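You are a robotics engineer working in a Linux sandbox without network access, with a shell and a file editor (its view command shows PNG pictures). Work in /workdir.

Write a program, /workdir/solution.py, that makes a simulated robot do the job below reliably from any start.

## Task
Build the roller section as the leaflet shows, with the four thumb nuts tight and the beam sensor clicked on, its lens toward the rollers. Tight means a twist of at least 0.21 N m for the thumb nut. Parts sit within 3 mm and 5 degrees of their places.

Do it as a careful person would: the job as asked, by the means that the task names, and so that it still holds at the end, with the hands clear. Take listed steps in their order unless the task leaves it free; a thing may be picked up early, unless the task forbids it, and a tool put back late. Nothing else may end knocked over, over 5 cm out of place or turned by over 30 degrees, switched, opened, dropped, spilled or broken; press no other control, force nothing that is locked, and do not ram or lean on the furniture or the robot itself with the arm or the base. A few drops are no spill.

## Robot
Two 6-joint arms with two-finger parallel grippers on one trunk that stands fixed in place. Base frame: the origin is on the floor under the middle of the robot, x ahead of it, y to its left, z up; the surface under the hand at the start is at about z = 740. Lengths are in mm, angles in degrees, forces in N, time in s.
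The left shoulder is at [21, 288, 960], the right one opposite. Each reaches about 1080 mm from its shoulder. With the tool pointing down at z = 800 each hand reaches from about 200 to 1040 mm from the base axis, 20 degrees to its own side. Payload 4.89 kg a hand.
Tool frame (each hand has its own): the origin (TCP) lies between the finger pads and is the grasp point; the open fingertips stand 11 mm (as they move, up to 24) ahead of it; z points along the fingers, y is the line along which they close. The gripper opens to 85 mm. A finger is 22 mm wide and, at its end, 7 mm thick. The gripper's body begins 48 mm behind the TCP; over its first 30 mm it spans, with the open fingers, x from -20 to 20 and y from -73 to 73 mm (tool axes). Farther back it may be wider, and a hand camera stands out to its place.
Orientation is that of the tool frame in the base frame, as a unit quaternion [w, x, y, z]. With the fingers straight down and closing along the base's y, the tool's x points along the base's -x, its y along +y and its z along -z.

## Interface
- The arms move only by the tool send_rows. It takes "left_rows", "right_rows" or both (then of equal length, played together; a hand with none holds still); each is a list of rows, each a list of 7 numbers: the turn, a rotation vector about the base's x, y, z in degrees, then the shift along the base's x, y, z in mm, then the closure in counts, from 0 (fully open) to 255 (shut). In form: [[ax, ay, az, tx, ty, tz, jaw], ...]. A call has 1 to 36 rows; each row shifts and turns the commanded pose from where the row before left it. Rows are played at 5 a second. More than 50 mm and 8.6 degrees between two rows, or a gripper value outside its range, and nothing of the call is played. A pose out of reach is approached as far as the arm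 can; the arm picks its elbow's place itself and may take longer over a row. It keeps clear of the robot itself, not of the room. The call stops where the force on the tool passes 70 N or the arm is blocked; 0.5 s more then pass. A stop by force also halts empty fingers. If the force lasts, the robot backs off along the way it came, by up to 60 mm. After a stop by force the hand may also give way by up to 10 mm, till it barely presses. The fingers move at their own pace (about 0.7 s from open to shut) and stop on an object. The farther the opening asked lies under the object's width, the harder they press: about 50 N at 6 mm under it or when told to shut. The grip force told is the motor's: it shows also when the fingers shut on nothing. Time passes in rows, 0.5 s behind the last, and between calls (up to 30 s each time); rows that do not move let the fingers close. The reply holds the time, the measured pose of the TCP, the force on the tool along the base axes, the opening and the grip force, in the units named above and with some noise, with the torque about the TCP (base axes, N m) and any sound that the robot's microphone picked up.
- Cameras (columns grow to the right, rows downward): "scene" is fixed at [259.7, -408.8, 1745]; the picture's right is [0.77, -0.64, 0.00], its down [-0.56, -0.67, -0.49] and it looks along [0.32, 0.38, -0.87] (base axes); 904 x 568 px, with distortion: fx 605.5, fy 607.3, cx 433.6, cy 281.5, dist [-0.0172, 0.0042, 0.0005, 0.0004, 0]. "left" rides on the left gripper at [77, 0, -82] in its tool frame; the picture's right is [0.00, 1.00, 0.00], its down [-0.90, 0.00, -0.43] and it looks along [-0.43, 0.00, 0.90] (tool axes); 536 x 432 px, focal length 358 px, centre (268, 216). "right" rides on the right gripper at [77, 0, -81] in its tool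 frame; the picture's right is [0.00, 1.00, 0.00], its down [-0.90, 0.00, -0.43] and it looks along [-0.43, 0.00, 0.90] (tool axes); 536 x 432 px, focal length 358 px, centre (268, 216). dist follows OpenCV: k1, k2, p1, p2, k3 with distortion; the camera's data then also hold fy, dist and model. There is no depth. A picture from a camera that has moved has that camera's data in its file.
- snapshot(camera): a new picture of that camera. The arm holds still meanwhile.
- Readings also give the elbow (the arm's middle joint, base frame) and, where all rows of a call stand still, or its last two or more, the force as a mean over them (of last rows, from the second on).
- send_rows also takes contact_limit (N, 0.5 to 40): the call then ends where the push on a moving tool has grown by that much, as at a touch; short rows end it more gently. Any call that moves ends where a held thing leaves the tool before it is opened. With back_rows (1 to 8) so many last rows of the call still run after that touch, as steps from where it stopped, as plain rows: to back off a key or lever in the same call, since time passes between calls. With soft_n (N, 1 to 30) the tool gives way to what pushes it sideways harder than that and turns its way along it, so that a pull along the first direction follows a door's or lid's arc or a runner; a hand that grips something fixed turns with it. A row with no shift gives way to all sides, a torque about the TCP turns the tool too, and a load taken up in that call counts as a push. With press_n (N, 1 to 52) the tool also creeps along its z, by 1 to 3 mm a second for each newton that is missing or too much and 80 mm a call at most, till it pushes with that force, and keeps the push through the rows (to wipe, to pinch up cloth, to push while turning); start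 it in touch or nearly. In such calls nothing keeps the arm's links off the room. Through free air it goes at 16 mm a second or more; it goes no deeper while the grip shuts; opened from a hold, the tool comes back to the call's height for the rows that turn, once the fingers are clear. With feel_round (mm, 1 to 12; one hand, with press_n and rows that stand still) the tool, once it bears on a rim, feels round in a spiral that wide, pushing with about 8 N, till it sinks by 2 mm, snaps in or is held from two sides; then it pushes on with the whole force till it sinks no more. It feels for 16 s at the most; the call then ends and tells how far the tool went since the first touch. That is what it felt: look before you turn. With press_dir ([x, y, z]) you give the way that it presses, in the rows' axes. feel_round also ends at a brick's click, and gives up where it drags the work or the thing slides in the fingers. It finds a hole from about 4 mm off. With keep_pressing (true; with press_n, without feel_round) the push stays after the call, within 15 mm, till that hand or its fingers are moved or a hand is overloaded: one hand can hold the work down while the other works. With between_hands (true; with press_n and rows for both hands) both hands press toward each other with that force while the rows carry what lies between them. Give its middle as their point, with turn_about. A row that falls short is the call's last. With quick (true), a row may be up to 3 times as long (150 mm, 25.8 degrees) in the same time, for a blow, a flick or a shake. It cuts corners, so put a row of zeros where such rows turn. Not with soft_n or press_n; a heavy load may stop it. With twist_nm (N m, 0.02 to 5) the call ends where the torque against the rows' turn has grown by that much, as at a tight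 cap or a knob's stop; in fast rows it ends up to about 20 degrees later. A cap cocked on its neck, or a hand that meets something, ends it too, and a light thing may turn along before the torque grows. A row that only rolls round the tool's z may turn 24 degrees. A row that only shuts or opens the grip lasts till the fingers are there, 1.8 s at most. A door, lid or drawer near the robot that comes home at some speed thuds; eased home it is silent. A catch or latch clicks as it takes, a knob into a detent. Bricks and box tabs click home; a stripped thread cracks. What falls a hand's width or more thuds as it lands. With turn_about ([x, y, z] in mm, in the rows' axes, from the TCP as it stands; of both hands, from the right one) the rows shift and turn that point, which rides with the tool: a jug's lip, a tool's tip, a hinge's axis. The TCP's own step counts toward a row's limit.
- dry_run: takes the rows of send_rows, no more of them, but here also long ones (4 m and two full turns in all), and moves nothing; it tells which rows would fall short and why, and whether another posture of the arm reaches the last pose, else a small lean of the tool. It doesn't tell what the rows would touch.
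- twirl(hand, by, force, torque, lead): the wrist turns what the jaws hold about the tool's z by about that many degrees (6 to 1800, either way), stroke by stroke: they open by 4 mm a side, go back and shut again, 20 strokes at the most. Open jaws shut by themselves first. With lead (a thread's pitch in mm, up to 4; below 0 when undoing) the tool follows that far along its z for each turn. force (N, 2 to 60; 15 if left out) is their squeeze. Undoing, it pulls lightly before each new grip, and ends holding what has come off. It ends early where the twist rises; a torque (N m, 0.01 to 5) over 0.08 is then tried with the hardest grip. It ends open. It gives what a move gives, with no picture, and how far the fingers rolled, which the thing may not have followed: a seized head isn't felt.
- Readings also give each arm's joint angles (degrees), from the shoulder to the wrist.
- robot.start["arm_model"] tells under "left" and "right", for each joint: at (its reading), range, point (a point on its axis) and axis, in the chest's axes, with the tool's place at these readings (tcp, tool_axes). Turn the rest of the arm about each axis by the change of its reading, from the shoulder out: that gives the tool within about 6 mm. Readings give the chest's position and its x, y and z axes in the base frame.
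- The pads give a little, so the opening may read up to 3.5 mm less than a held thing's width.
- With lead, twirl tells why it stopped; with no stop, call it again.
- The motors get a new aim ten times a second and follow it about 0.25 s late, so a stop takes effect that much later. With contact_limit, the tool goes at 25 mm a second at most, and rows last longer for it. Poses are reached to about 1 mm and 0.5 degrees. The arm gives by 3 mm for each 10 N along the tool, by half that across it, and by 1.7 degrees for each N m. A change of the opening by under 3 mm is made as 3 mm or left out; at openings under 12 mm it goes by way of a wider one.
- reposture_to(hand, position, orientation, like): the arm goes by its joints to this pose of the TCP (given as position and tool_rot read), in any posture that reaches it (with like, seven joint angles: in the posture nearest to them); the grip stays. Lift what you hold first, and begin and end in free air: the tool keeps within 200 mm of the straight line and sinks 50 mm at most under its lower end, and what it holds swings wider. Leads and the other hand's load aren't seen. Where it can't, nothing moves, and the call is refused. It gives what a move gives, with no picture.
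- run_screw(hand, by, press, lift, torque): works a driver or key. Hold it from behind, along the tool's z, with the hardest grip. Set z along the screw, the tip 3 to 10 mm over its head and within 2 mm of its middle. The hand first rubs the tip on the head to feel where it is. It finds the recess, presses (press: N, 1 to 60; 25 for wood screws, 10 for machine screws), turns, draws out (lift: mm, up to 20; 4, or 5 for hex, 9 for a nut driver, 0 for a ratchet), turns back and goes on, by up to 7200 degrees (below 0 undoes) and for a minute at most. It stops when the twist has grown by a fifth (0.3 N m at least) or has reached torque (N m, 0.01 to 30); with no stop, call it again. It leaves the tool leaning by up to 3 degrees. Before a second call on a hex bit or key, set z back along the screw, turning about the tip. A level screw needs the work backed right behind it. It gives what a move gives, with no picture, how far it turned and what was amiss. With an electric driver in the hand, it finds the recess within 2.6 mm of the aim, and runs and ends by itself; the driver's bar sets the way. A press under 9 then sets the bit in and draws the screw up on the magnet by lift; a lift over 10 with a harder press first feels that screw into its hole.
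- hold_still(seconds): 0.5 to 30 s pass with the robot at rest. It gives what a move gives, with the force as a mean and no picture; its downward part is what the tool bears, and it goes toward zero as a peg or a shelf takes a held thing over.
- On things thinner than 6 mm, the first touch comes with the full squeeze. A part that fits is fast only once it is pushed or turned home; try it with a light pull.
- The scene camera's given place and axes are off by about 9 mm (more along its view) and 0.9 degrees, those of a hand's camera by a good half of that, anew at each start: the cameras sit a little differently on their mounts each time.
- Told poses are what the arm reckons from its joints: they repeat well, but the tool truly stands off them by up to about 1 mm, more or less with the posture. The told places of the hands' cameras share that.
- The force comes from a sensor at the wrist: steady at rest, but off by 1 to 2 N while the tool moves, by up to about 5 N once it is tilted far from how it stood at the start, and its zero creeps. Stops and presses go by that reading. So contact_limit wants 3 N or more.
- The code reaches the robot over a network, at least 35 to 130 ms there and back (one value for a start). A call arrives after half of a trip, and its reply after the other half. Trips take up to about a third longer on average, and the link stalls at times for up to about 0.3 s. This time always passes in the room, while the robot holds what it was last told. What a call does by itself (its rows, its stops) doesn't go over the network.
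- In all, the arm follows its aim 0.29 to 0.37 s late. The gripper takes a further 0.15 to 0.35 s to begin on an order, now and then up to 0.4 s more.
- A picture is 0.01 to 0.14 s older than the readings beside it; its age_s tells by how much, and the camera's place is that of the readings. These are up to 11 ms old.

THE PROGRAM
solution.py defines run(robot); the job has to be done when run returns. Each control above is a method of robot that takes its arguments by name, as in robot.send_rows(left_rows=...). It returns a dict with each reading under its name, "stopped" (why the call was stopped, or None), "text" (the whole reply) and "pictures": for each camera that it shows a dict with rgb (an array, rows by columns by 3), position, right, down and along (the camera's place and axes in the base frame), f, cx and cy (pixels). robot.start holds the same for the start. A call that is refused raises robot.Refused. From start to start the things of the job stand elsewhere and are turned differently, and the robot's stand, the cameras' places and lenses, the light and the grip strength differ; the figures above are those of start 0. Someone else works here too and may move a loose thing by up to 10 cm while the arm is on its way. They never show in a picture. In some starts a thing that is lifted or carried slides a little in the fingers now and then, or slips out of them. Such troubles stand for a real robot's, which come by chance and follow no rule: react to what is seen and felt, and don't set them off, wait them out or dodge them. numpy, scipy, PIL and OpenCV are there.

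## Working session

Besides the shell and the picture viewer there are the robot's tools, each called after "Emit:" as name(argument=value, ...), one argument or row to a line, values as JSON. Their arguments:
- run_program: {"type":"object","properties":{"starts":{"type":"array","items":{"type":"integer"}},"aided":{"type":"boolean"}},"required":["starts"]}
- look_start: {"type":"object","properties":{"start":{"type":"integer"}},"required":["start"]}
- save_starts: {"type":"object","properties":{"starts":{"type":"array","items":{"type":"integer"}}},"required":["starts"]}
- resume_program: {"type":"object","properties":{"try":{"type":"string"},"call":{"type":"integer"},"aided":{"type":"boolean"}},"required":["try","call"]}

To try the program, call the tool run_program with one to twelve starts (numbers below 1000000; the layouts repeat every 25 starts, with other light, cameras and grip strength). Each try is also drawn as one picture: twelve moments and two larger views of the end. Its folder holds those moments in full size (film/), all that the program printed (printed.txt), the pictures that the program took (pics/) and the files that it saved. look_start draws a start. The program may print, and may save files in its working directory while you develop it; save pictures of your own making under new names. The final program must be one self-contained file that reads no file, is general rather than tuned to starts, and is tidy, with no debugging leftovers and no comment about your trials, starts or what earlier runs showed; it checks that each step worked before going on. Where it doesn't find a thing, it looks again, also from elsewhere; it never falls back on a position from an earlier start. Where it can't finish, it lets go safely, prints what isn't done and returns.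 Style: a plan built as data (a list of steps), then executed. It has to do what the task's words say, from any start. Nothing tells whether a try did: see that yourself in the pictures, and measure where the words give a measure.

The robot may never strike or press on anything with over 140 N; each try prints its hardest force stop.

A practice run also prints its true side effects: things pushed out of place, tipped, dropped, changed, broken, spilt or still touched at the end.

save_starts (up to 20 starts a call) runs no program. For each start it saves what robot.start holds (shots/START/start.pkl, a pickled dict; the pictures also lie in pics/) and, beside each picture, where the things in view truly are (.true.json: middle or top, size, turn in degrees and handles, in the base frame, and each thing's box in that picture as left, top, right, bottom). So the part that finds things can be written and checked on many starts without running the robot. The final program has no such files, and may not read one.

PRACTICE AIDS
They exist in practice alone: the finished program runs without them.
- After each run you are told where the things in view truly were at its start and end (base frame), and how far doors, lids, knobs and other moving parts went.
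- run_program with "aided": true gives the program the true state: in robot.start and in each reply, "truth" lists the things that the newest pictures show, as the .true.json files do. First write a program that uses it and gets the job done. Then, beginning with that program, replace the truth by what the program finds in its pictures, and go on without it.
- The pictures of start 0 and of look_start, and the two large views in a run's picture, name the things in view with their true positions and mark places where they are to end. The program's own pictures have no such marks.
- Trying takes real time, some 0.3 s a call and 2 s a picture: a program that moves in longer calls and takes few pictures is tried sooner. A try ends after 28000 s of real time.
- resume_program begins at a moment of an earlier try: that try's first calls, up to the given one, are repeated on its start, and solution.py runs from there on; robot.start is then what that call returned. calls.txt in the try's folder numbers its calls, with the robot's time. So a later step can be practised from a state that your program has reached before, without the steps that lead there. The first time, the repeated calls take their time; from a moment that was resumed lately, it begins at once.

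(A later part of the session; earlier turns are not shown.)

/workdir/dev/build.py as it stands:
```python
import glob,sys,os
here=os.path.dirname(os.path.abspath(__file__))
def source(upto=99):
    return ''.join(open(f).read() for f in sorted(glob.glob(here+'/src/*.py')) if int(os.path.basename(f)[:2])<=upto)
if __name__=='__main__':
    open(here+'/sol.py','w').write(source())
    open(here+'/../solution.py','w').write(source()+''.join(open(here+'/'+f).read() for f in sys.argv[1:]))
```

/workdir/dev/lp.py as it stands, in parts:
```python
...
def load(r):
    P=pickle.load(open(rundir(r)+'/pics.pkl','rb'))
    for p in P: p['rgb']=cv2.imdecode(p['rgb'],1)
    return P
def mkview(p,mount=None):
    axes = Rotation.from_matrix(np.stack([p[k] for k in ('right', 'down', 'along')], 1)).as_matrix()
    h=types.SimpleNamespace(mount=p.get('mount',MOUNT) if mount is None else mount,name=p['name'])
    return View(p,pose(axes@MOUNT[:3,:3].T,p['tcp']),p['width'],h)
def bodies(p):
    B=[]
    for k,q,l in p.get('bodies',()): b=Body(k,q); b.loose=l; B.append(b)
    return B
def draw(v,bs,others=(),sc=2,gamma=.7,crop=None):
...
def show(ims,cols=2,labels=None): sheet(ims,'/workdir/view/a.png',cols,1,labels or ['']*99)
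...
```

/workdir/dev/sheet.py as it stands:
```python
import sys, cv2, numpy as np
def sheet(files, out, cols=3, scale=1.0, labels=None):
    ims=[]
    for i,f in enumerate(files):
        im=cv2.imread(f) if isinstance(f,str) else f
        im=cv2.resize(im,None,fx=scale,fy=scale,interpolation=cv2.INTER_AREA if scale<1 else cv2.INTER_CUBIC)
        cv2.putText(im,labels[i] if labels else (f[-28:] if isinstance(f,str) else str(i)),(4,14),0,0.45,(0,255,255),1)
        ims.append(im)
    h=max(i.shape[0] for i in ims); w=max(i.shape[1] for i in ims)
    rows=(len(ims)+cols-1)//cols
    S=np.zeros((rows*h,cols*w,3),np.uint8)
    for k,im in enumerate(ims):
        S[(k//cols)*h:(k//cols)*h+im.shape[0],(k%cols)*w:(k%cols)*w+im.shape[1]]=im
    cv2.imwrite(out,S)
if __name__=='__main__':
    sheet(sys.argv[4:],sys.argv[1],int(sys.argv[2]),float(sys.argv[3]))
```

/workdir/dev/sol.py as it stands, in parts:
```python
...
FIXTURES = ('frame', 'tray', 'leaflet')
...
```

```bash
cd /workdir/dev; cat src/35_find.py
```

```text
# ------------------------------------------------------------------------------------ finding things

BENCH, COARSE_CELL = np.array([(380.0, -760.0), (1240.0, 760.0)]), 5

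# A stance is a way to rest on the bench: a pose, and how far a thing may be off it along and
# about the base axes, if it lies along x.
LYING, LEANING = np.array([10, 10, 0.5, 0.2, 0.2, 30]), np.array([10, 10, 6, 0.01, 4, 10])
ROLLER_STANCES = [(shift(z=17), LEANING), (shift(z=12.5), LYING), (shift(z=24), LYING), (shift(z=20.5), LEANING / 2)]
SENSOR_STANCES = [(shift(z=11) @ turn(Y, 90), LYING), (shift(z=20), LYING),
                  (shift(z=13) @ turn(Y, 90) @ turn(Z, 90), LYING)]

# Per kind: how many there are, their stances, the level and the headings at which they are
# sought, and the rounds by which a fit closes in from a first guess.
Search = namedtuple('Search', 'count stances level yaws coarse')
BY_COLOUR, BY_PATTERN = rounds(Edges.by_colour, 16, 10, 6, 4), rounds(Edges.by_pattern, 14, 8, 4)
SEARCH = {
    'frame': Search(1, [(shift(), LYING)], 25, (0, 180), BY_COLOUR),
    'keeper bar': Search(2, [(shift(z=4), LYING)], 6, (0, 180), BY_COLOUR[1:]),
    'guide rail': Search(2, [(shift(z=14), LYING)], 22, (0, 180), BY_COLOUR),
    'end stop': Search(1, [(shift(z=28), LYING)], 28, (0, 180), rounds(Edges.by_colour, 30, 22) + BY_COLOUR),
    'beam sensor': Search(1, SENSOR_STANCES, 11, (0, 180), BY_COLOUR),
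    'leaflet': Search(1, [(shift(), LYING)], 1, (-135, -45), BY_COLOUR),
    'thumb nut': Search(4, [(shift(z=8), LYING)], 13, (0, 180), BY_PATTERN[1:]),
    'brake roller': Search(1, ROLLER_STANCES, 17, (0, 180), BY_PATTERN),
    'lane roller': Search(7, ROLLER_STANCES, 17, (0, 180), BY_PATTERN),
    'tray': Search(2, [(shift(), LYING), (turn(Z, 90), LYING)], 10, (0, 180), BY_COLOUR),
}
PARTS = [kind for kind in SEARCH if kind not in FIXTURES]
BELIEVED, SURE = 0.38, 0.52

# Bare steel and black plastic have no colour of their own. Per cue: a look, where the part shows it when it
# lies flat, how high, and a weight.
CUES = {
    'lane roller': (('lane roller', SHAPES['lane roller'], 3, 0.5), ('black', ROLLER_CAPS, 6, 1.0),
                    ('keeper bar', ROLLER_GLEAM, 7, 1.0)),
    'thumb nut': (('thumb nut', SHAPES['thumb nut'], 1, 1.0), ('bright', NUT_BUSH, 3, 1.0)),
}


def chart(views, kind, level, cell):
    """A map, on a level, of how much each spot looks like the kind. Steep looks count most."""
    size = tuple(int(n) for n in (BENCH[1] - BENCH[0])[::-1] / cell)
    to_base = np.array([[0, cell, BENCH[0, 0]], [cell, 0, BENCH[0, 1]], [0, 0, level], [0, 0, 1]])
    total, weight = np.zeros((2, size[1], size[0]), np.float32)
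    for view in views:
        lens = np.array([[view.f, 0, view.centre[0]], [0, view.f, view.centre[1]], [0, 0, 1]])
        warp = lens @ inverse(view.camera)[:3] @ to_base
        steepness = view.steepness()
        for layer, image in ((total, view.likeness(kind) * steepness), (weight, steepness)):
            layer += cv2.warpPerspective(image, warp, size, flags=cv2.INTER_LINEAR | cv2.WARP_INVERSE_MAP)
    return (total + 0.3e-3) / (weight + 1e-3)


def stencil(body, level, cell):
    """Weights that are positive on the body, as seen from above, and negative around it.

    What stands high above the level is left out, for it shifts with the viewpoint.
    """
    def distance_to(cells):
        return cv2.distanceTransform((~cells).astype(np.uint8), cv2.DIST_L2, 3) * cell / 3

    half = int((body.radius + 14) / cell)
    heights = np.full((6 * half + 3,) * 2, -np.inf)
    body.draw_top(heights, np.full(2, -(half + 1 / 3) * cell), cell / 3)
    inside = np.isfinite(heights) & (heights < level + 60)
    around = (distance_to(np.isfinite(heights)) > 3) & (distance_to(inside) < 11)
    weights = inside / inside.sum() - around / around.sum()
    return 9 * cv2.resize(weights, (2 * half + 1,) * 2, interpolation=cv2.INTER_AREA).astype(np.float32)


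def turned(weights, yaw):
    return cv2.warpAffine(weights, cv2.getRotationMatrix2D((len(weights) // 2,) * 2, yaw, 1), weights.shape)


def covered(bodies, size, area, cell):
    """The cells of a map that the bodies cover."""
    heights = np.full(size, -np.inf)
    for body in bodies:
        body.draw_top(heights, area[0], cell)
    return np.isfinite(heights)


def spot(views, kind, known, rest=None, raised=0.0):
    """Guesses, the best first, of where a thing of the kind lies: as usual, or else turned by rest and raised."""
    search = SEARCH[kind]
    model = Body(kind, search.stances[0][0] if rest is None else rest)
    cell = 1.5 if model.radius < 40 else 2.5
    taken = [body for body in known if body.kind not in ('frame', 'tray')]
    cues, lies_flat = [], model.pose[2, 2] > 0.9
    for look, shape, rise, weight in CUES[kind] if kind in CUES and lies_flat else [(kind, model.shape, 0, 1.0)]:
        looks = chart(views, look, TABLE + search.level + rise + raised, cell)
        looks[covered(taken, looks.shape, BENCH, cell) & (look != 'black')] = 0.3
        cues.append((looks, weight * stencil(Body(kind, model.pose, shape), search.level, cell)))
    best, best_yaw = np.zeros((2, *looks.shape), np.float32)
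    for yaw in np.arange(*search.yaws, min(15.0, math.degrees(6 / model.radius))):
        score = sum(cv2.filter2D(looks, -1, turned(weights, yaw)) for looks, weights in cues)
        best_yaw[score > best] = yaw
        np.maximum(best, score, out=best)
    while best.max() > 0.2:
        peak = np.unravel_index(best.argmax(), best.shape)
        place = flat(*(BENCH[0] + cell * np.array(peak)), TABLE, best_yaw[peak])
        yield place
        taken = covered([Body(kind, place @ model.pose)], best.shape, BENCH, cell)
        taken[peak] = True
        best[cv2.dilate(taken.astype(np.uint8), np.ones((5, 5), np.uint8)) > 0] = 0


def fit(body, views, leeway, others=(), schedule=FINE):
    """Moves the body till its edges lie on those in the pictures.

    Leeway tells how far it may be off at first, along and about its own axes.
    """
    first, stiffness = body.pose, 1 / np.square(leeway)
    for way, reach in schedule:
        matrix, pull = np.diag(stiffness), -stiffness * offset(first, body.pose)
        for view in views:
            rows, misses = way(Edges(view, body, others), reach).equations(body.pose, reach / 4)
            matrix, pull = matrix + rows.T @ rows / 4, pull + rows.T @ misses / 4
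        body.pose = nudged(body.pose, np.linalg.solve(matrix, pull))


def in_own_axes(leeway, rest):
    """The leeway along and about the axes of a body that is turned by rest."""
    return (np.reshape(leeway, (2, 3)) @ np.abs(rest[:3, :3]).round()).ravel()


def belief(body, views, others=()):
    """How well the pictures bear out the body's edges and the pattern of its ends (0 to 1)."""
    hits, counts = np.zeros((2, 3))
    for view in views:
        edges = Edges(view, body, others).by_contrast(2)
        good = edges.weight * (np.abs(edges.miss) < 0.6 + 0.5 * np.linalg.norm(edges.slope, axis=1))
        for i, group in enumerate((edges.lengthwise, ~edges.lengthwise)):
            hits[i], counts[i] = hits[i] + good[group].sum(), counts[i] + edges.counted[group].sum()
        for group, _ in edges.ends():
            hits[2] += edges.agreement(group, np.zeros((1, 2)))[0] * group.sum()
            counts[2] += group.sum()
    along, across, pattern = hits / (counts + 3)
    return float(math.sqrt(along * across) + pattern) / 2 if counts[2] else math.sqrt(along * across)


def support(body, views, others=()):
    """The share of the body's visible edges that the pictures show, or None if hardly any are visible."""
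    hits = []
    for view in views:
        edges = Edges(view, body, others).by_contrast(2)
        good = edges.weight * (np.abs(edges.miss) < 0.8 + 0.3 * np.linalg.norm(edges.slope, axis=1))
        hits += list(good[edges.counted])
    return float(np.mean(hits)) if len(hits) > 20 else None


def best_views(body, views, count=3):
    """The pictures that show most of the body, above all of its corners, from near by and from above."""
    corners, dots = apply(body.pose, body.shape.corners), apply(body.pose, body.shape.dots[::10, :3])
    worth = np.array([(view.shows(corners).mean() + 0.05 * view.shows(dots).mean())
                      * unit(view.eye - body.at)[2] ** 2 / np.linalg.norm(view.eye - body.at) for view in views])
    return [views[i] for i in np.argsort(-worth)[:count] if worth[i] > 0.3 * worth.max()]


def near(body, bodies, within=20.0):
    return [other for other in bodies
            if other is not body and np.linalg.norm(other.at - body.at) < body.radius + other.radius + within]


def clash(body, other):
    """Whether two bodies would stand in each other."""
    if 'tray' in (body.kind, other.kind):
        return not (body.loose or other.loose) and np.linalg.norm(body.at - other.at) < 170
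    small, large = sorted((body, other), key=lambda one: one.radius)
    return (large.shape.depth(apply(inverse(large.pose) @ small.pose, small.shape.filling), 0) > 1).mean() > 0.05


def best_stance(kind, place, views, known):
    """The body that explains a guess best."""
    tries = []
    for rest, leeway in SEARCH[kind].stances:
        body = Body(kind, place @ rest)
        own, others = best_views(body, views), near(body, known)
        fit(body, own, in_own_axes(leeway, rest), others, SEARCH[kind].coarse + FINE)
        body.trust = belief(body, own, others) - 0.005 * leeway[2]
        tries.append(body)
        if tries[0].trust < 0.1 and kind.endswith('roller'):
            break
    return max(tries, key=lambda body: body.trust)


def distinct(guesses, known, least):
    """The guesses, the best first, that are trusted enough and stand neither in a known body nor in a better one."""
    found = []
    for body in sorted(guesses, key=lambda guess: -guess.trust):
        if body.trust > least and not any(clash(body, other) for other in near(body, known + found)):
            found.append(body)
    return found


def find(views, kind, count, known, least=BELIEVED):
    """Up to count things of the kind that the pictures show lying as usual, besides the known bodies."""
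    guesses, found = [], []
    for place in itertools.islice(spot(views, kind, known), count + (16 if kind == 'lane roller' else 6)):
        for slide in (0, -18, 18) if kind.endswith('roller') else (0,):
            guesses.append(best_stance(kind, place @ shift(slide), views, known))
            if guesses[-1].trust > SURE or guesses[-1].trust < 0.15 and not slide:
                break
        found = distinct(guesses, known, least)
        if len(found) >= count and found[count - 1].trust > SURE:
            break
    return found[:count]


def level_heading(at):
    """The heading of the first of a pose's axes that is about level."""
    return heading(at[:3, int(abs(at[2, 0]) > 0.7)])


def refine(body, views, known, leeway, coarse=rounds(Edges.by_contrast, 6, 4)):
    """Fits a body that is about in place to the best of the pictures. Gives how well they bear it out."""
    own, others = best_views(body, views), near(body, known, 60)
    leeway = np.multiply(leeway, (1, 1, 1, 1e-3 if body.kind.endswith('roller') else 1, 1, 1))
    fit(body, own, in_own_axes(leeway, turn(Z, -level_heading(body.pose)) @ body.pose), others, coarse + FINE)
    body.trust = belief(body, own, others)
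    if body.loose:
        body.pose = moved(body.pose, max(0.0, TABLE + body.shape.high.min() - body.at[2]) * Z)
    return body.trust


def confirm(body, views, known):
    leeway = (3, 3, 3, 1, 1.5, 3) if body.kind.endswith('roller') else (3, 3, 0.3, 0.1, 0.1, 10)
    return refine(body, views, known, leeway)


def strayed(body, before):
    """How far the body's corners are at most from where they were at another pose."""
    return np.linalg.norm(apply(body.pose, body.shape.corners) - apply(before, body.shape.corners), axis=1).max()


def lies_there(part, views, known):
    """Whether the pictures show a part within 3 mm of where it is taken to be."""
    seen, own, others = Body(part.kind, part.pose), best_views(part, views), near(part, known)
    fit(seen, own, (2, 2, 1, 0.01, 0.5, 0.5), others)
    part.trust = max((support(seen, own, others) or 0) - 0.3, belief(seen, own, others))
    return part.trust > 0.42 and strayed(seen, part.pose) < 3


def rolled(*angles):
    return [turn(X, angle) for angle in angles]


# The ways up in which a part may land when it falls, in groups that look alike from above.
TUMBLES = {
    'lane roller': [rolled(0)],
    'brake roller': [rolled(0)],
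    'keeper bar': [rolled(0, 90)],
    'guide rail': [rolled(0, 90, -90, 180)],
    'end stop': [rolled(0, 180, 20, -20), rolled(90, -90, 65, -65, 115, -115)],
    'thumb nut': [rolled(0, 180) + [turn(Z, yaw) @ roll for yaw in range(0, 360, 60) for roll in rolled(35, 145)],
                  rolled(90, -90, 65, -65, 115, -115)],
    'beam sensor': [[lean @ pose(rest[:3, :3]) for rest, _ in SENSOR_STANCES
                     for lean in (*rolled(0, 35, -35), turn(Y, 30), turn(Y, -30))]],
}
FALLEN = np.array([10, 10, 6, 8, 5, 15])


def settled(kind, place, rest, heights):
    """A part that is turned by rest, as it comes to lie at a place on a map of heights."""
    shape = SHAPES[kind]
    at = place @ rest @ shift(*-np.median(shape.filling, 0))
    own = np.vstack([shape.filling, shape.corners])
    points = apply(at, own)
    cells = (points[:, :2] - BENCH[0]).round().astype(int)
    rises = heights.take(np.ravel_multi_index(cells.T, heights.shape, 'clip')) - points[:, 2]
    slopes = np.linspace(-0.5, 0.5, 41) * shape.long
    needs = (rises - np.outer(slopes, own[:, 0])).max(1)
    best = (needs + np.abs(slopes)).argmin()
    lean = place @ turn(Y, -math.degrees(math.atan(slopes[best]))) @ inverse(place)
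    return Body(kind, moved(lean @ at, needs[best] * Z))


def find_anywhere(views, kind, known):
    """Guesses, the best first, at a part of the kind that may lie any way up and on anything."""
    heights = np.full((BENCH[1] - BENCH[0]).astype(int), TABLE, np.float32)
    for body in known:
        body.draw_top(heights, BENCH[0])
    heights, guesses = cv2.erode(heights, np.ones((8, 8), np.uint8)), find(views, kind, 1, known, 0.0)
    for rests, raised in itertools.product(TUMBLES[kind], (0, 22, 45, 70, 92)):
        for place in itertools.islice(spot(views, kind, known, rests[0], raised), 8 if kind == 'lane roller' else 3):
            for body in (settled(kind, place, rest, heights) for rest in rests):
                if abs(body.at[2] - TABLE - SEARCH[kind].level - raised) < 25:
                    body.trust = refine(body, views, known, FALLEN, SEARCH[kind].coarse) - 0.02
                    guesses.append(body)
    return distinct(guesses, known, 0.2)


def right_way_round(frame, views):
    """The frame's pose, turned end for end if the peg and the deep slots show it so."""
    def agreement(at):
        hits = []
        for view in views:
            edges = Edges(view, Body('frame', at)).by_contrast(2)
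            telling = (np.abs(np.abs(edges.local[:, 0]) - STOP_X) < 8) & (edges.local[:, 2] > STOP_FLOOR + 1)
            hits += list((edges.weight * (np.abs(edges.miss) < 1))[telling])
        return np.mean(hits or [0])
    return max((frame.pose, frame.pose @ turn(Z, 180)), key=agreement)


def lens_evidence(sensor, views):
    """Above 0 if the pictures show red where a pose of the sensor puts its lens, below 0 if they do not."""
    total, spots = 0.0, apply(sensor, LENS)
    for view in views:
        toward = view.eye - spots.mean(0)
        size = sensor[:3, 1] @ toward * view.f / (toward @ toward)
        if size > 0.25 and view.shows(spots).all():
            total += (size - 0.2) * (2 * ramp(sample(view.tints[1], view.project(spots)[None]), 0.1, 0.3).mean() - 1)
    return total


def orient(sensor, views):
    """Turns the sensor, a plain box but for its lens, to have that where the pictures show it."""
    flips = ((shift(), 0.1), (turn(X, 180), 0.05), (turn(Y, 180), 0), (turn(Z, 180), 0))
    sensor.pose = sensor.pose @ max(flips, key=lambda flip: lens_evidence(sensor.pose @ flip[0], views) + flip[1])[0]


def bench_top(views, bodies, cell=COARSE_CELL):
    """A map of the cells where the bench top is bare, or would be without the loose bodies."""
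    bare = (chart(views, 'bench', TABLE, cell) > 0.7).astype(np.uint8)
    labels = cv2.connectedComponents(cv2.morphologyEx(bare, cv2.MORPH_OPEN, np.ones((5, 5))))[1]
    middle = labels[:, labels.shape[1] // 6:-labels.shape[1] // 6]
    top = np.isin(labels, middle[middle > 0])
    rows, columns = np.flatnonzero(top.mean(1) > 0.2), np.flatnonzero(top.mean(0) > 0.4)
    under = covered([body for body in bodies if body.loose], top.shape, BENCH, cell).astype(np.uint8)
    result = np.zeros_like(under)
    window = np.s_[rows[0]:rows[-1], columns[0]:columns[-1]]
    result[window] = (top | cv2.dilate(under, np.ones((9, 9), np.uint8)))[window]
    return cv2.morphologyEx(result, cv2.MORPH_CLOSE, np.ones((3, 3)))


def calibrate(hand, views, frame):
    """Finds how the hand's camera really sits, from pictures of the frame taken from many sides.

    The unknowns are the frame's pose, the camera's mount and a little play of the arm at each picture.
    """
    told, standing = [view.tool for view in views], frame.pose
    count = 12 + 6 * len(views)
    for way, reach in rounds(Edges.by_colour, 20, 14, 10, 7, 5, 4) + rounds(Edges.by_contrast, 3, 3, 2, 2, 2):
        play = np.repeat((0.05, 0.01) if reach > 3 else (0.3, 0.03), 3)
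        leeway = np.r_[30, 30, 0.03, 0.01, 0.01, 30, 5, 5, 5, 0.6, 0.6, 0.6, np.tile(play, len(views))]
        strayed = [offset(standing, frame.pose), offset(MOUNT, hand.mount)]
        strayed += [offset(tool, view.tool) for tool, view in zip(told, views)]
        matrix, pull = np.diag(leeway ** -2), -np.concatenate(strayed) / leeway ** 2
        for i, view in enumerate(views):
            edges = way(Edges(view, frame), reach)
            (own, misses), (mount, _), (arm, _) = (edges.equations(axes, reach / 4)
                                                   for axes in (frame.pose, view.camera, view.tool))
            rows = np.zeros((len(misses), count))
            rows[:, :12], rows[:, 12 + 6 * i:18 + 6 * i] = np.c_[own, -mount], -arm
            matrix, pull = matrix + rows.T @ rows, pull + rows.T @ misses
        steps = np.linalg.solve(matrix, pull).reshape(-1, 6)
        frame.pose, hand.mount = nudged(frame.pose, steps[0]), nudged(hand.mount, steps[1])
        for view, step in zip(views, steps[2:]):
            view.tool = nudged(view.tool, step)
```

```bash
cd /workdir/dev; cat src/40_hand.py; cat g3.py; cat dbg.py
```

```text
# ------------------------------------------------------------------------------------ the arms

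MOUNT = pose(np.array([[0, -0.90262, -0.43043], [1, 0, 0], [0, -0.43043, 0.90262]]), (77, 0, -82))
DOWN = pose(np.diag([-1.0, 1.0, -1.0]))
HAND_LENGTH, WRIST_LENGTH, ARM_OFFSET, FULL_STRETCH = 242.0, 100.0, 134.0, 816.0
ARM_STIFFNESS = 2.0
Posture = namedtuple('Posture', 'stretch roll bend joints')


def pointing(at, yaw=0.0, pitch=0.0):
    """A tool pose with the fingers down, leaning by pitch toward the heading yaw."""
    return flat(*at, yaw) @ turn(Y, -pitch) @ DOWN


class Trouble(Exception):
    """Something did not work out as it should."""


class Link:
    """The robot and its newest readings."""

    def __init__(self, robot):
        self.robot, self.readings, self.sounds = robot, robot.start, ''

    def call(self, control, **arguments):
        try:
            reply = getattr(self.robot, control)(**arguments)
        except self.robot.Refused as refusal:
            raise Trouble(f'{control} was refused: {refusal}') from refusal
        if control != 'snapshot':
            self.readings = reply
        self.sounds += ''.join(line for line in reply['text'].splitlines() if line.startswith('heard'))
        return reply


class Hand:
    """One arm with its gripper and camera."""

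    def __init__(self, link, name):
        self.link, self.name = link, name
        self.side = 1 if name == 'left' else -1
        self.base = np.add(link.readings['chest position'], link.robot.start['arm_model'][name]['point'][0])
        self.mount, self.jaw, self.held, self.failed_at = MOUNT.copy(), 0, None, []

    def reading(self, what):
        return np.array(self.link.readings[f'{self.name}_{what}'], float)

    @property
    def tool(self):
        w, x, y, z = self.reading('tool_rot')
        return pose(Rotation.from_quat([x, y, z, w]).as_matrix(), self.reading('position'))

    @property
    def width(self):
        return float(self.reading('grip_width'))

    @property
    def load(self):
        """The upward force on the tool, and the torque that would pivot a part between the pads."""
        return np.array([self.reading('contact_force')[2], self.reading('ft_torque') @ self.tool[:3, 1]])

    def posture(self, tool):
        """How far the arm is stretched at a tool pose, how its wrist is rolled and bent, and where that is."""
        wrist = tool[:3, 3] - HAND_LENGTH * tool[:3, 2] - self.base
        aside = math.asin(min(1.0, ARM_OFFSET / math.hypot(*wrist[:2])))
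        bearing = math.atan2(wrist[1], wrist[0]) + self.side * aside
        cos, sin = math.cos(bearing), math.sin(bearing)
        ahead, across = np.array([cos, sin, 0]), np.array([-sin, cos, 0])
        link = unit(ahead * -tool[2, 2] + Z * (ahead @ tool[:3, 2]))
        end = wrist - WRIST_LENGTH * link
        roll = heading((-link @ tool[:3, 0], -link @ tool[:3, 1]))
        joints = self.base + np.array([wrist, end, end + self.side * ARM_OFFSET * across])
        return Posture(math.hypot(end @ ahead, end[2]), roll, math.degrees(math.asin(across @ tool[:3, 2])), joints)

    def strain(self, tool):
        """A cost that grows toward the limits of the arm, and is infinite beyond them."""
        stretch, roll, bend, _ = self.posture(tool)
        crossing = -self.side * tool[1, 3]
        if not (230 < stretch <= FULL_STRETCH and abs(roll) < 170 and abs(bend) < 62 and crossing < 260):
            return math.inf
        return float(np.interp(stretch, (780, 806, 816), (0, 1.3, 6))) + 0.004 * (abs(roll) + max(0, crossing + 100))

    def reluctance(self, tool):
        """A cost for poses like those at which the hand has failed before."""
        return 5 * sum(np.abs(tool - other)[:3, 3].max() < 8 and np.abs(tool - other)[:3, :3].max() < 0.12
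                       for other in self.failed_at)

    def pulled_in(self, tool, spare=2.0):
        """The pose, shifted toward the arm's base as far as is needed to reach it."""
        inward = unit((self.base - tool[:3, 3] + HAND_LENGTH * tool[:3, 2]) * (1, 1, 0))
        for _ in range(3):
            tool = moved(tool, inward * 1.1 * max(0.0, self.posture(tool).stretch - FULL_STRETCH + spare))
        return tool

    def looking_at(self, target, distance, yaw, pitch=0.0):
        """The tool pose at which the camera has the target in the middle of its picture."""
        tool = pointing((0, 0, 0), yaw, pitch)
        return moved(tool, target - apply(tool @ self.mount, distance * Z))

    def way_to(self, goal, via=()):
        """Poses on straight lines by some spots to the goal, turning so that the wrist does not roll past its stop."""
        start, ways = self.tool, []
        spots = np.array([start[:2, 3], *via, goal[:2, 3]])
        marks = np.r_[0, np.cumsum(np.linalg.norm(np.diff(spots, axis=0), axis=1) + 1e-3)]
        shortest = (heading(goal[:3, 1]) - heading(start[:3, 1]) + 180) % 360 - 180
        for spin in (shortest, shortest - math.copysign(360, shortest)):
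            lean, climb = turn_vector(inverse(turn(Z, spin) @ start) @ goal), goal[2, 3] - start[2, 3]
            count = math.ceil(max(math.hypot(marks[-1], climb) / 40, (abs(spin) + np.linalg.norm(lean)) / 7.5))
            ways.append([pose((turn(Z, t * spin) @ start @ turn(lean, t))[:3, :3],
                              [*(np.interp(t * marks[-1], marks, line) for line in spots.T), start[2, 3] + t * climb])
                         for t in np.linspace(0, 1, count + 1)])
        return min(ways, key=lambda way: np.abs(np.diff([self.posture(tool).roll for tool in way])).sum() + len(way))

    def send(self, rows, **options):
        """Plays rows of turns and shifts. Gives the reason if they were stopped."""
        rows = [[*map(float, row), self.jaw] for row in rows]
        for first in range(0, len(rows), 36):
            stopped = self.link.call('send_rows', **{f'{self.name}_rows': rows[first:first + 36]}, **options)['stopped']
            if stopped:
                return stopped
        return None

    def rows_through(self, goals, step=45.0, turn_step=8.0):
        rows, start = [], self.tool
        for goal in goals:
            change = np.r_[turn_vector(goal @ inverse(start)), goal[:3, 3] - start[:3, 3]]
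            count = math.ceil(max(np.linalg.norm(change[:3]) / turn_step, np.linalg.norm(change[3:]) / step, 0.01))
            rows += [change / count] * count
            start = goal
        return rows

    def go(self, *goals, step=45.0, rest=0, **options):
        return self.send(self.rows_through(goals, step) + [np.zeros(6)] * rest, **options)

    def upright_way(self, start, height):
        """Poses straight above or below a pose up to a height, as far as the arm reaches them."""
        rises = np.linspace(0, height - start[2, 3], 2 + int(abs(height - start[2, 3]) / 25))
        return [self.pulled_in(moved(start, rise * Z), 0.0) for rise in rises[1:]]

    def settle(self, goal, points, tolerance):
        """Brings points that ride with the tool to where they are at the goal. Gives the largest miss.

        The arm makes no small steps, so each correction goes by way of a pose a little higher.
        """
        for attempt in range(5):
            misses = (apply(goal, points) - apply(self.tool, points))[:, :2]
            worst = np.linalg.norm(misses, axis=1).max()
            if worst < tolerance * (1 + 0.35 * attempt) or attempt == 4:
                return worst
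            aim = goal
            if np.abs(turn_vector(goal @ inverse(self.tool))).max() < 0.3:
                aim = moved(self.tool, np.r_[misses.mean(0), goal[2, 3] - self.tool[2, 3]])
            self.go(moved(aim, 4 * Z), aim, rest=1)

    def rise(self, height):
        self.go(*self.upright_way(self.tool, self.tool[2, 3] + height), rest=1)

    def lower(self, level, touch, beyond=0.0, rest=1):
        """Goes down to a level, and a little beyond, unless something is touched. Gives how far it fell short."""
        self.go(moved(self.tool, (level - beyond - self.tool[2, 3]) * Z), step=4, rest=rest, contact_limit=touch)
        return self.tool[2, 3] - level

    def weigh(self):
        self.send([np.zeros(6)] * 4)
        return self.load

    def wiggle(self, radius, sink=0.0):
        """Circles twice round where the tool stands, while it sinks."""
        spots = np.vstack([(0, 0), *[circle((0, 0), radius, 6)] * 2, (0, 0)])
        self.send([(0, 0, 0, x, y, -sink / 13) for x, y in np.diff(spots, axis=0)] + [np.zeros(6)] * 3)

    def press(self, force, **options):
        """Pushes down with a force, then takes the push off again."""
        free = self.load[0]
        self.send([np.zeros(6)] * 8, press_n=force, press_dir=[0, 0, -1], **options)
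        self.go(moved(self.tool, max(0.0, self.load[0] - free) / ARM_STIFFNESS * Z))

    def set_opening(self, width):
        self.jaw = int(round(np.clip(255 * (1 - width / 85.3), 0, 255)))

    def grip(self, width):
        self.set_opening(width)
        self.send([np.zeros(6)])

    def snap(self):
        picture = self.link.call('snapshot', camera=self.name)['pictures'][self.name]
        axes = Rotation.from_matrix(np.stack([picture[k] for k in ('right', 'down', 'along')], 1)).as_matrix()
        return View(picture, pose(axes @ MOUNT[:3, :3].T, self.reading('position')), self.width, self)
from lp import *
import re
R=[]
def sup(body,v,others):
    e=Edges(v,body,others).by_contrast(2)
    if not len(e.pixels): return [-1]*4
    good=e.weight*(np.abs(e.miss)<.8+.3*np.linalg.norm(e.slope,axis=1))
    light=sample(v.tints[0],e.pixels[:,None]+np.array([-4,0,4])[None,:,None]*e.across[:,None]).max(1)
    return [good[k].mean() if k.sum()>20 else -1 for k in (e.counted&(light>t) for t in (0,.25,.4,.55))]
for run in sys.argv[1:]:
    P=load(run); last=None
    for l in open(rundir(run)+'/log.txt'):
        m=re.match(r'  #\d+ snap (\d+)',l)
        if m: last=int(m[1])
        if l.startswith(' frame ['):
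            p=P[last]; v=mkview(p); B=bodies(p); row=[]
            seats=[b for b in B[1:] if not b.loose and b.kind not in FIXTURES]
            nx=P[last+1]; held=[b for b in bodies(nx) if b.kind not in FIXTURES and b.loose]; held=[min(held,key=lambda b:np.linalg.norm(b.at-nx['tcp']))] if held else []
            for h in held: h.pose=moved(h.pose,p['tcp']-(nx['tcp']-45*Z)) if np.linalg.norm(h.at-nx['tcp'])<170 else h.pose
            for d in (shift(),shift(14,9)@turn(Z,.3)):
                F=B[0].pose; fr=Body('frame',F@d); S=[Body(b.kind,F@d@inverse(F)@b.pose) for b in seats]
                fit(fr,[v],FRAME_PLAY,held+S,rounds(Edges.by_contrast,4)+FINE); row+=sup(fr,v,held+S)
            R.append((row,run,last,len(seats)))
A=np.array([r[0] for r in R]); A[A<0]=np.nan; print(len(A),np.isnan(A).sum(0),'\n',np.nanpercentile(A,[0,5,50,95,100],0))
for r in R:
    if r[0][0]<.36: print(np.array(r[0]),*r[1:])


import pickle,time,traceback
np.set_printoptions(precision=2, suppress=True, linewidth=200)
LOG=open('log.txt','w'); PICS=[]; NCALL=[0]; CELL=[]
def say(*a): print(*a,file=LOG,flush=True)
_call=Link.call
def call(self,control,**k):
    r=_call(self,control,**k); NCALL[0]+=1
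    if control=='snapshot':
        h=k['camera']; p=dict(r['pictures'][h]); p['name']=h; p['truth']=r.get('truth'); p['rgb']=cv2.imencode('.jpg',p['rgb'],[1,96,cv2.IMWRITE_JPEG_SAMPLING_FACTOR,cv2.IMWRITE_JPEG_SAMPLING_FACTOR_444])[1]
        p['tcp']=np.array(self.readings[h+'_position']); p['width']=self.readings[h+'_grip_width']
        if CELL and CELL[0].frame: p['bodies']=[(b.kind,b.pose,b.loose) for b in CELL[0].bodies]; p['mount']=CELL[0].hands[h=='right'].mount
        say('  #%d snap'%NCALL[0],len(PICS),h); PICS.append(p)
    else:
        h=k.get('hand') or ('left' if 'left_rows' in k else 'right')
        rows=k.get(h+'_rows'); o={a:b for a,b in k.items() if not a.endswith('_rows') and a not in('hand','turn_about')}
        extra=[l[:200] for l in r['text'].split('\n') if not l.startswith(('left','right','chest','time_s','joints allow'))]
        say('  #%d'%NCALL[0],h[0],len(rows or ()),np.array(rows)[:,:6].sum(0).round(1) if rows else '',o or '','->',r[h+'_position'],'t',r['time_s'],'F',r[h+'_contact_force'],'T',r[h+'_ft_torque'],'w',r[h+'_grip_width'],*extra)
    return r
Link.call=call
def wrap(name,before=None,after=None):
    f=globals()[name]
    def g(*a,**k):
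        s=before(*a,**k) if before else None
        try: r=f(*a,**k)
        except Trouble as t: say('!',name,t); raise
        finally:
            if after: after(s,locals().get('r'),*a,**k)
        return r
    globals()[name]=g
def gd(g): return '%d/%d'%(-(g.tool@shift(z=20))[0,3],round(math.degrees(math.atan2(g.tool[0,2],-g.tool[2,2]))))
def _c(cell,m,seat=None):
    if isinstance(m,Drag): return say('DRAG #%d'%NCALL[0],m.part.kind,m.part.at.round(),'by',m.by.round(),m.hand.name,'tool',m.tool[:3,3].round(),m.tool[:3,2],'cost%.0f'%m.cost)
    t=m.part.pose@m.pick.twin@m.grasp.tool
    if isinstance(m.place,Relay): return say('RELAY #%d'%NCALL[0],m.part.kind,m.part.at.round(),'up',m.part.pose[2,:3],m.hand.name,gd(m.grasp),'->',gd(m.place.grasp),'cost%.0f pk%.1f'%(m.cost,m.pick.cost))
    say('MOVE #%d t%.0f'%(NCALL[0],cell.hands[0].link.readings['time_s']),m.part.kind,m.part.at.round(),'->',m.goal[:3,3].round(),'seat' if seat else 'STAGE up %s %s'%(m.part.pose[2,:3].round(1),m.goal[2,:3].round(1)),m.hand.name,gd(m.grasp),'roll%.0f cost%.0f pk%.1f o%d pl%.1f o%d'%(math.degrees(math.asin(t[2,1])),m.cost,m.pick.cost,m.pick.opening,m.place.cost,m.place.opening))
wrap('carry',_c)
wrap('confirm',lambda p,v,k:p.pose,lambda s,r,p,v,k:(len(v)==1 or p.trust<BELIEVED) and say(' sight',p.kind[:5],offset(s,p.pose),'%.2f'%p.trust))
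wrap('sight_in_hand',None,lambda s,r,m,v:say(' inhand',offset(inverse(m.grasp.tool),m.hand.held),'%.2f'%m.part.trust,r))
wrap('find_anywhere',lambda *a:time.process_time(),lambda s,r,v,k,kn:say(' anywhere',k,len(v),*['| %s %s %.2f'%(b.at.round(),b.pose[2,:3].round(1),b.trust) for b in (r or [])[:2]],'%.0fs'%(time.process_time()-s)))
wrap('set_down',lambda *a:say(' SET DOWN'))
wrap('sight_frame',lambda c,v,p:c.frame.pose,lambda s,r,c,v,p:say(' frame',offset(s,c.frame.pose)))
wrap('way_out',None,lambda s,r,p,f,o:(r.any() or lies_under(p,o)) and say(' WAY OUT',r))
_lw=Hand.lower
def lower(h,*a,**k): f=h.load; r=_lw(h,*a,**k); say(' lower %.1f'%r,h.load-f); return r
Hand.lower=lower
wrap('draw_back',lambda *a:say(' DRAW BACK'))
_wg=Hand.wiggle
def wiggle(h,r,s=0): _wg(h,r,s); say(' wiggle',r,s,h.load)
Hand.wiggle=wiggle
wrap('turn_once',lambda s,a:NCALL[0],lambda n,r,s,a:r and (r[1] or NCALL[0]-n>4) and say(' turn',np.array(r),NCALL[0]-n))
wrap('lies_there',None,lambda s,r,p,v,k:(len(v)<8 or not r) and say(' lies',p.kind[:5],len(v),r,'%.2f'%p.trust))
wrap('best_stroke',None,lambda s,r,*a:r and say(' stroke #%d'%NCALL[0],r.hand.name,gd(r.grasp),r.span,'%.1f'%r.cost))
wrap('orient',lambda b,v:b.pose,lambda s,r,b,v:say(' orient',len(v),offset(s,b.pose)[3:],'%.2f'%lens_evidence(b.pose,v)))
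_set=Hand.settle
def settle(self,*a): n=NCALL[0]; r=_set(self,*a); say(' settle %.2f in %d'%(r,NCALL[0]-n)); return r
Hand.settle=settle
_ci=Cell.__init__
def ci(self,r): _ci(self,r); CELL.append(self)
Cell.__init__=ci
STATES={}; RESUME=None
_bp=build_plan
def build_plan():
    plan=_bp()
    return plan[RESUME['i']:] if RESUME else plan
_fp=fit_part
def fit_part(cell,step,rest):
    i=[s.title for s in _bp()].index(step.title)
    STATES[NCALL[0]]=pickle.dumps(dict(i=i,n=NCALL[0],frame=cell.frame.pose,others=[(b.kind,b.pose,b.loose,cell.seats.get(b)) for b in cell.others],top=cell.top,hands=[(h.mount,h.jaw) for h in cell.hands],model=cell.hands[0].link.robot.start['arm_model']))
    say('STEP #%d'%NCALL[0],step.title); return _fp(cell,step,rest)
_sv=Cell.survey
def survey(c):
    if RESUME and c.frame is None:
        c.frame=Body('frame',RESUME['frame']); c.top=RESUME['top']; NCALL[0]=RESUME['n']
        for k,q,l,s in RESUME['others']:
            b=Body(k,q); b.loose=l; c.others.append(b)
            if s is not None: c.seats[b]=s
        for h,(m,j) in zip(c.hands,RESUME['hands']): h.mount,h.jaw=m,j
    else:
        _sv(c); say('FOUND #%d'%NCALL[0],'short',list(filter(c.missing,PARTS)),'frame',c.frame.at,round(heading(c.frame.pose[:3,0]),2),'low',[(b.kind[:5],float('%.2f'%b.trust)) for b in c.others if b.trust<.45 and b.loose])
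Cell.survey=survey
_run=run
def run(robot):
    t=time.time()
    if RESUME: robot.start.setdefault('arm_model',RESUME['model'])
    try: _run(robot)
    except Exception: say(traceback.format_exc()); print(traceback.format_exc()[-400:])
    finally:
        say('END real %.0f cpu %.0f'%(time.time()-t,time.process_time()),time.ctime(t),'MB',__import__('resource').getrusage(0).ru_maxrss//1024); pickle.dump(PICS,open('pics.pkl','wb')); pickle.dump(STATES,open('states.pkl','wb'))
```

```bash
cd /workdir/dev; python3 build.py; ls /workdir | head -30; ls /workdir/tries 2>/dev/null | tail -12; time python3 g3.py $(ls /workdir/tries | grep -E '^033' | tr '\n' ' ') 2>&1 | tail -40
```

```text
dev
pics
runs
shots
solution.py
start0
view
numpy/lib/_nanfunctions_impl.py:1616: RuntimeWarning: Mean of empty slice
  return np.nanmean(a, axis, out=out, keepdims=keepdims)
0 0 
 nanls: cannot access '/workdir/tries': No such file or directory

real	0m1.094s
user	0m0.976s
sys	0m0.128s
```

```bash
cd /workdir/dev; cat lp.py | head -40; cat lg; cat ed.py
```

```text
"""offline helpers for debug runs: load pics.pkl, rebuild views, overlay"""
import sys,pickle,types,glob
sys.path.insert(0,'/workdir/dev')
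from build import source
exec(source())
from sheet import sheet
np.set_printoptions(precision=2, suppress=True, linewidth=200)
def rundir(r): return r if '/' in r else sorted(glob.glob('/workdir/runs/%s*'%r))[0]
def load(r):
    P=pickle.load(open(rundir(r)+'/pics.pkl','rb'))
    for p in P: p['rgb']=cv2.imdecode(p['rgb'],1)
    return P
def mkview(p,mount=None):
    axes = Rotation.from_matrix(np.stack([p[k] for k in ('right', 'down', 'along')], 1)).as_matrix()
    h=types.SimpleNamespace(mount=p.get('mount',MOUNT) if mount is None else mount,name=p['name'])
    return View(p,pose(axes@MOUNT[:3,:3].T,p['tcp']),p['width'],h)
def bodies(p):
    B=[]
    for k,q,l in p.get('bodies',()): b=Body(k,q); b.loose=l; B.append(b)
    return B
def draw(v,bs,others=(),sc=2,gamma=.7,crop=None):
    im=((v.rgb[:,:,::-1]/255.)**gamma*255).astype(np.uint8)
    im=cv2.resize(im,None,fx=sc,fy=sc,interpolation=cv2.INTER_CUBIC)
    for b,col in zip(bs,itertools.cycle([(0,0,255),(0,255,0),(255,0,255),(0,255,255)])):
        e=Edges(v,b,[o for o in others if o is not b])
        for p in e.pixels: cv2.circle(im,tuple(((p+.5)*sc*16-8).astype(int)),14,col,-1,cv2.LINE_AA,4)
    if crop is not None:
        x,y,h=crop; im=cv2.copyMakeBorder(im,900,900,900,900,0)[int((y-h)*sc)+900:int((y-h)*sc)+900+int(2*h*sc),int((x-h)*sc)+900:int((x-h)*sc)+900+int(2*h*sc)]
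    return im
def show(ims,cols=2,labels=None): sheet(ims,'/workdir/view/a.png',cols,1,labels or ['']*99)
if __name__=='__main__':
    P=load(sys.argv[1]); I=eval(sys.argv[2]); sc=float(sys.argv[4]) if len(sys.argv)>4 else .7
    show([cv2.resize(((P[i]['rgb'][:,:,::-1]/255)**.75*255).astype(np.uint8),None,fx=sc,fy=sc,interpolation=cv2.INTER_AREA if sc<1 else cv2.INTER_CUBIC) for i in I],int(sys.argv[3]) if len(sys.argv)>3 else 3,[str(i) for i in I])
#!/bin/bash
# lg RUN [from-pattern] : the short log
d=$(ls -d /workdir/runs/$1* | head -1); if [ -n "$2" ]; then awk "/$2/{p=1} p" $d/log.txt; else cat $d/log.txt; fi | grep -v '^  #' | cut -c1-190
def sub(f,a,b,n=1):
    import glob
    f=glob.glob('/workdir/dev/src/%s*'%f)[0] if f.isdigit() else f
    s=open(f).read(); assert s.count(a)>=1,(f,a); assert n==0 or s.count(a)==1,('many',a); open(f,'w').write(s.replace(a,b))
def between(f,a,b,new):
    """replace from the start of a up to (not including) b"""
    import glob
    f=glob.glob('/workdir/dev/src/%s*'%f)[0] if f.isdigit() else f
    s=open(f).read(); i=s.index(a); j=s.index(b,i+1) if b else len(s); open(f,'w').write(s[:i]+new+s[j:])
```

```bash
cd /workdir/dev; ls /workdir/runs | tail -20; time python3 g3.py $(ls /workdir/runs | grep -E '^033' | sed 's#^#/workdir/runs/#' | tr '\n' ' ') 2>&1 | tail -40
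```

```text
031_start18
031_start2
031_start6
031_start9
032_start0
032_start1
032_start14
032_start15
032_start18
032_start2
032_start6
032_start9
033_start10
033_start11
033_start12
033_start13
033_start17
033_start19
033_start3
033_start7
148 [0 1 1 2 0 0 0 0] 
 [[0.12 0.14 0.15 0.16 0.   0.   0.   0.  ]
 [0.29 0.44 0.45 0.46 0.03 0.03 0.03 0.02]
 [0.73 0.82 0.85 0.87 0.11 0.11 0.11 0.11]
 [0.91 0.95 0.97 0.98 0.29 0.34 0.34 0.29]
 [1.   1.   1.   1.   0.52 0.52 0.52 0.53]]
[0.12 0.14 0.15 0.16 0.14 0.14 0.14 0.15] /workdir/runs/033_start10 275 16
[0.14 0.17 0.18 0.2  0.15 0.16 0.17 0.17] /workdir/runs/033_start10 292 16
[0.16 0.19 0.2  0.26 0.16 0.17 0.17 0.17] /workdir/runs/033_start10 308 16
[0.13 0.16 0.17 0.21 0.11 0.12 0.12 0.13] /workdir/runs/033_start10 325 16
[0.16 0.18 0.22 0.23 0.08 0.08 0.08 0.07] /workdir/runs/033_start10 342 16
[0.14 0.17 0.22 0.24 0.13 0.14 0.14 0.13] /workdir/runs/033_start10 359 16
[0.36 0.71 0.78 0.8  0.05 0.05 0.06 0.06] /workdir/runs/033_start3 68 7
[0.2  0.32 0.32 0.33 0.11 0.11 0.11 0.11] /workdir/runs/033_start7 181 10
[0.32 0.49 0.49 0.49 0.16 0.16 0.16 0.16] /workdir/runs/033_start7 198 10
[0.28 0.43 0.43 0.44 0.11 0.11 0.11 0.11] /workdir/runs/033_start7 215 10
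[0.3  0.58 0.58 0.58 0.17 0.17 0.17 0.17] /workdir/runs/033_start7 232 10
real	0m20.940s
user	0m20.102s
sys	0m0.620s
```

```bash
cd /workdir/dev; cat > t1.py <<'E'
from lp import *
P=load('/workdir/runs/033_start10'); p=P[275]; v=mkview(p); B=bodies(p)
seats=[b for b in B[1:] if not b.loose and b.kind not in FIXTURES]
show([draw(v,[],[],1.5),draw(v,[B[0]],seats,1.5)],2)
E
python3 t1.py; ./lg 033_start10 | grep -n -B6 -A3 "frame is not" | head -40
```

```text
424- lower -2.9 [ 0.6  -0.22]
425-MOVE #1030 t2352 end stop [605. 460. 768.] -> [ 726. -199.  783.] seat left 24/0 roll-0 cost5 pk0.1 o34 pl2.1 o29
426- sight end s [-0.82 -0.14 -0.04  0.    0.    0.42] 0.71
427- settle 0.18 in 0
428- lower -0.5 [-0.4   0.15]
429- inhand [-0.75  0.2  -1.35  0.08  0.88 -0.09] 1.36 True
430:! sight_frame the frame is not where it was
431- frame [0. 0. 0. 0. 0. 0.]
432- SET DOWN
433- inhand [-0.76  0.24 -1.29 -0.19  0.79  0.11] 1.64 True
434- settle 0.75 in 0
435- lower -1.1 [ 1.5  -0.02]
436:! carry the frame is not where it was
437:PRINT end stop: the frame is not where it was
438- anywhere end stop 10 | [603. 461. 769.] [-0.  0.  1.] 0.59 | [ 727. -172.  839.] [-0. -0. -1.] 0.20 6s
439- anywhere end stop 14 | [604. 460. 768.] [-0.  0.  1.] 0.59 6s
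440- orient 14 [0. 0. 0.] 0.07
--
442-STEP #1078 end stop
443-MOVE #1078 t2440 end stop [604. 460. 768.] -> [ 725. -199.  783.] seat left 24/0 roll0 cost5 pk0.1 o34 pl2.1 o29
444- sight end s [ 0.57  0.21 -0.05  0.    0.01 -0.09] 0.71
445- settle 0.75 in 0
446- lower 0.3 [1.2  0.03]
447- inhand [ 0.21  0.17 -2.36  0.31  0.29 -0.15] 1.18 True
448:! sight_frame the frame is not where it was
449- frame [0. 0. 0. 0. 0. 0.]
450- SET DOWN
451-! set_down the left hand was stopped on its way: stopped in row 26 (left hand): the held thing left the tool; the commanded pose is now the measured one
--
458-STEP #1120 end stop
459-MOVE #1120 t2528 end stop [607. 460. 768.] -> [ 726. -199.  783.] seat left 24/0 roll0 cost5 pk0.1 o34 pl2.1 o29
460- sight end s [ 0.57  0.06 -0.06 -0.    0.01 -0.11] 0.68
461- settle 0.34 in 0
462- lower 0.2 [0.   0.05]
463- inhand [ 0.62  0.22 -2.62  0.25  0.42 -0.15] 1.27 True
464:! sight_frame the frame is not where it was
465- frame [0. 0. 0. 0. 0. 0.]
466- SET DOWN
467- inhand [ 0.69  0.25 -2.87  0.08  0.34 -0.01] 1.62 True
468- settle 0.65 in 0
```

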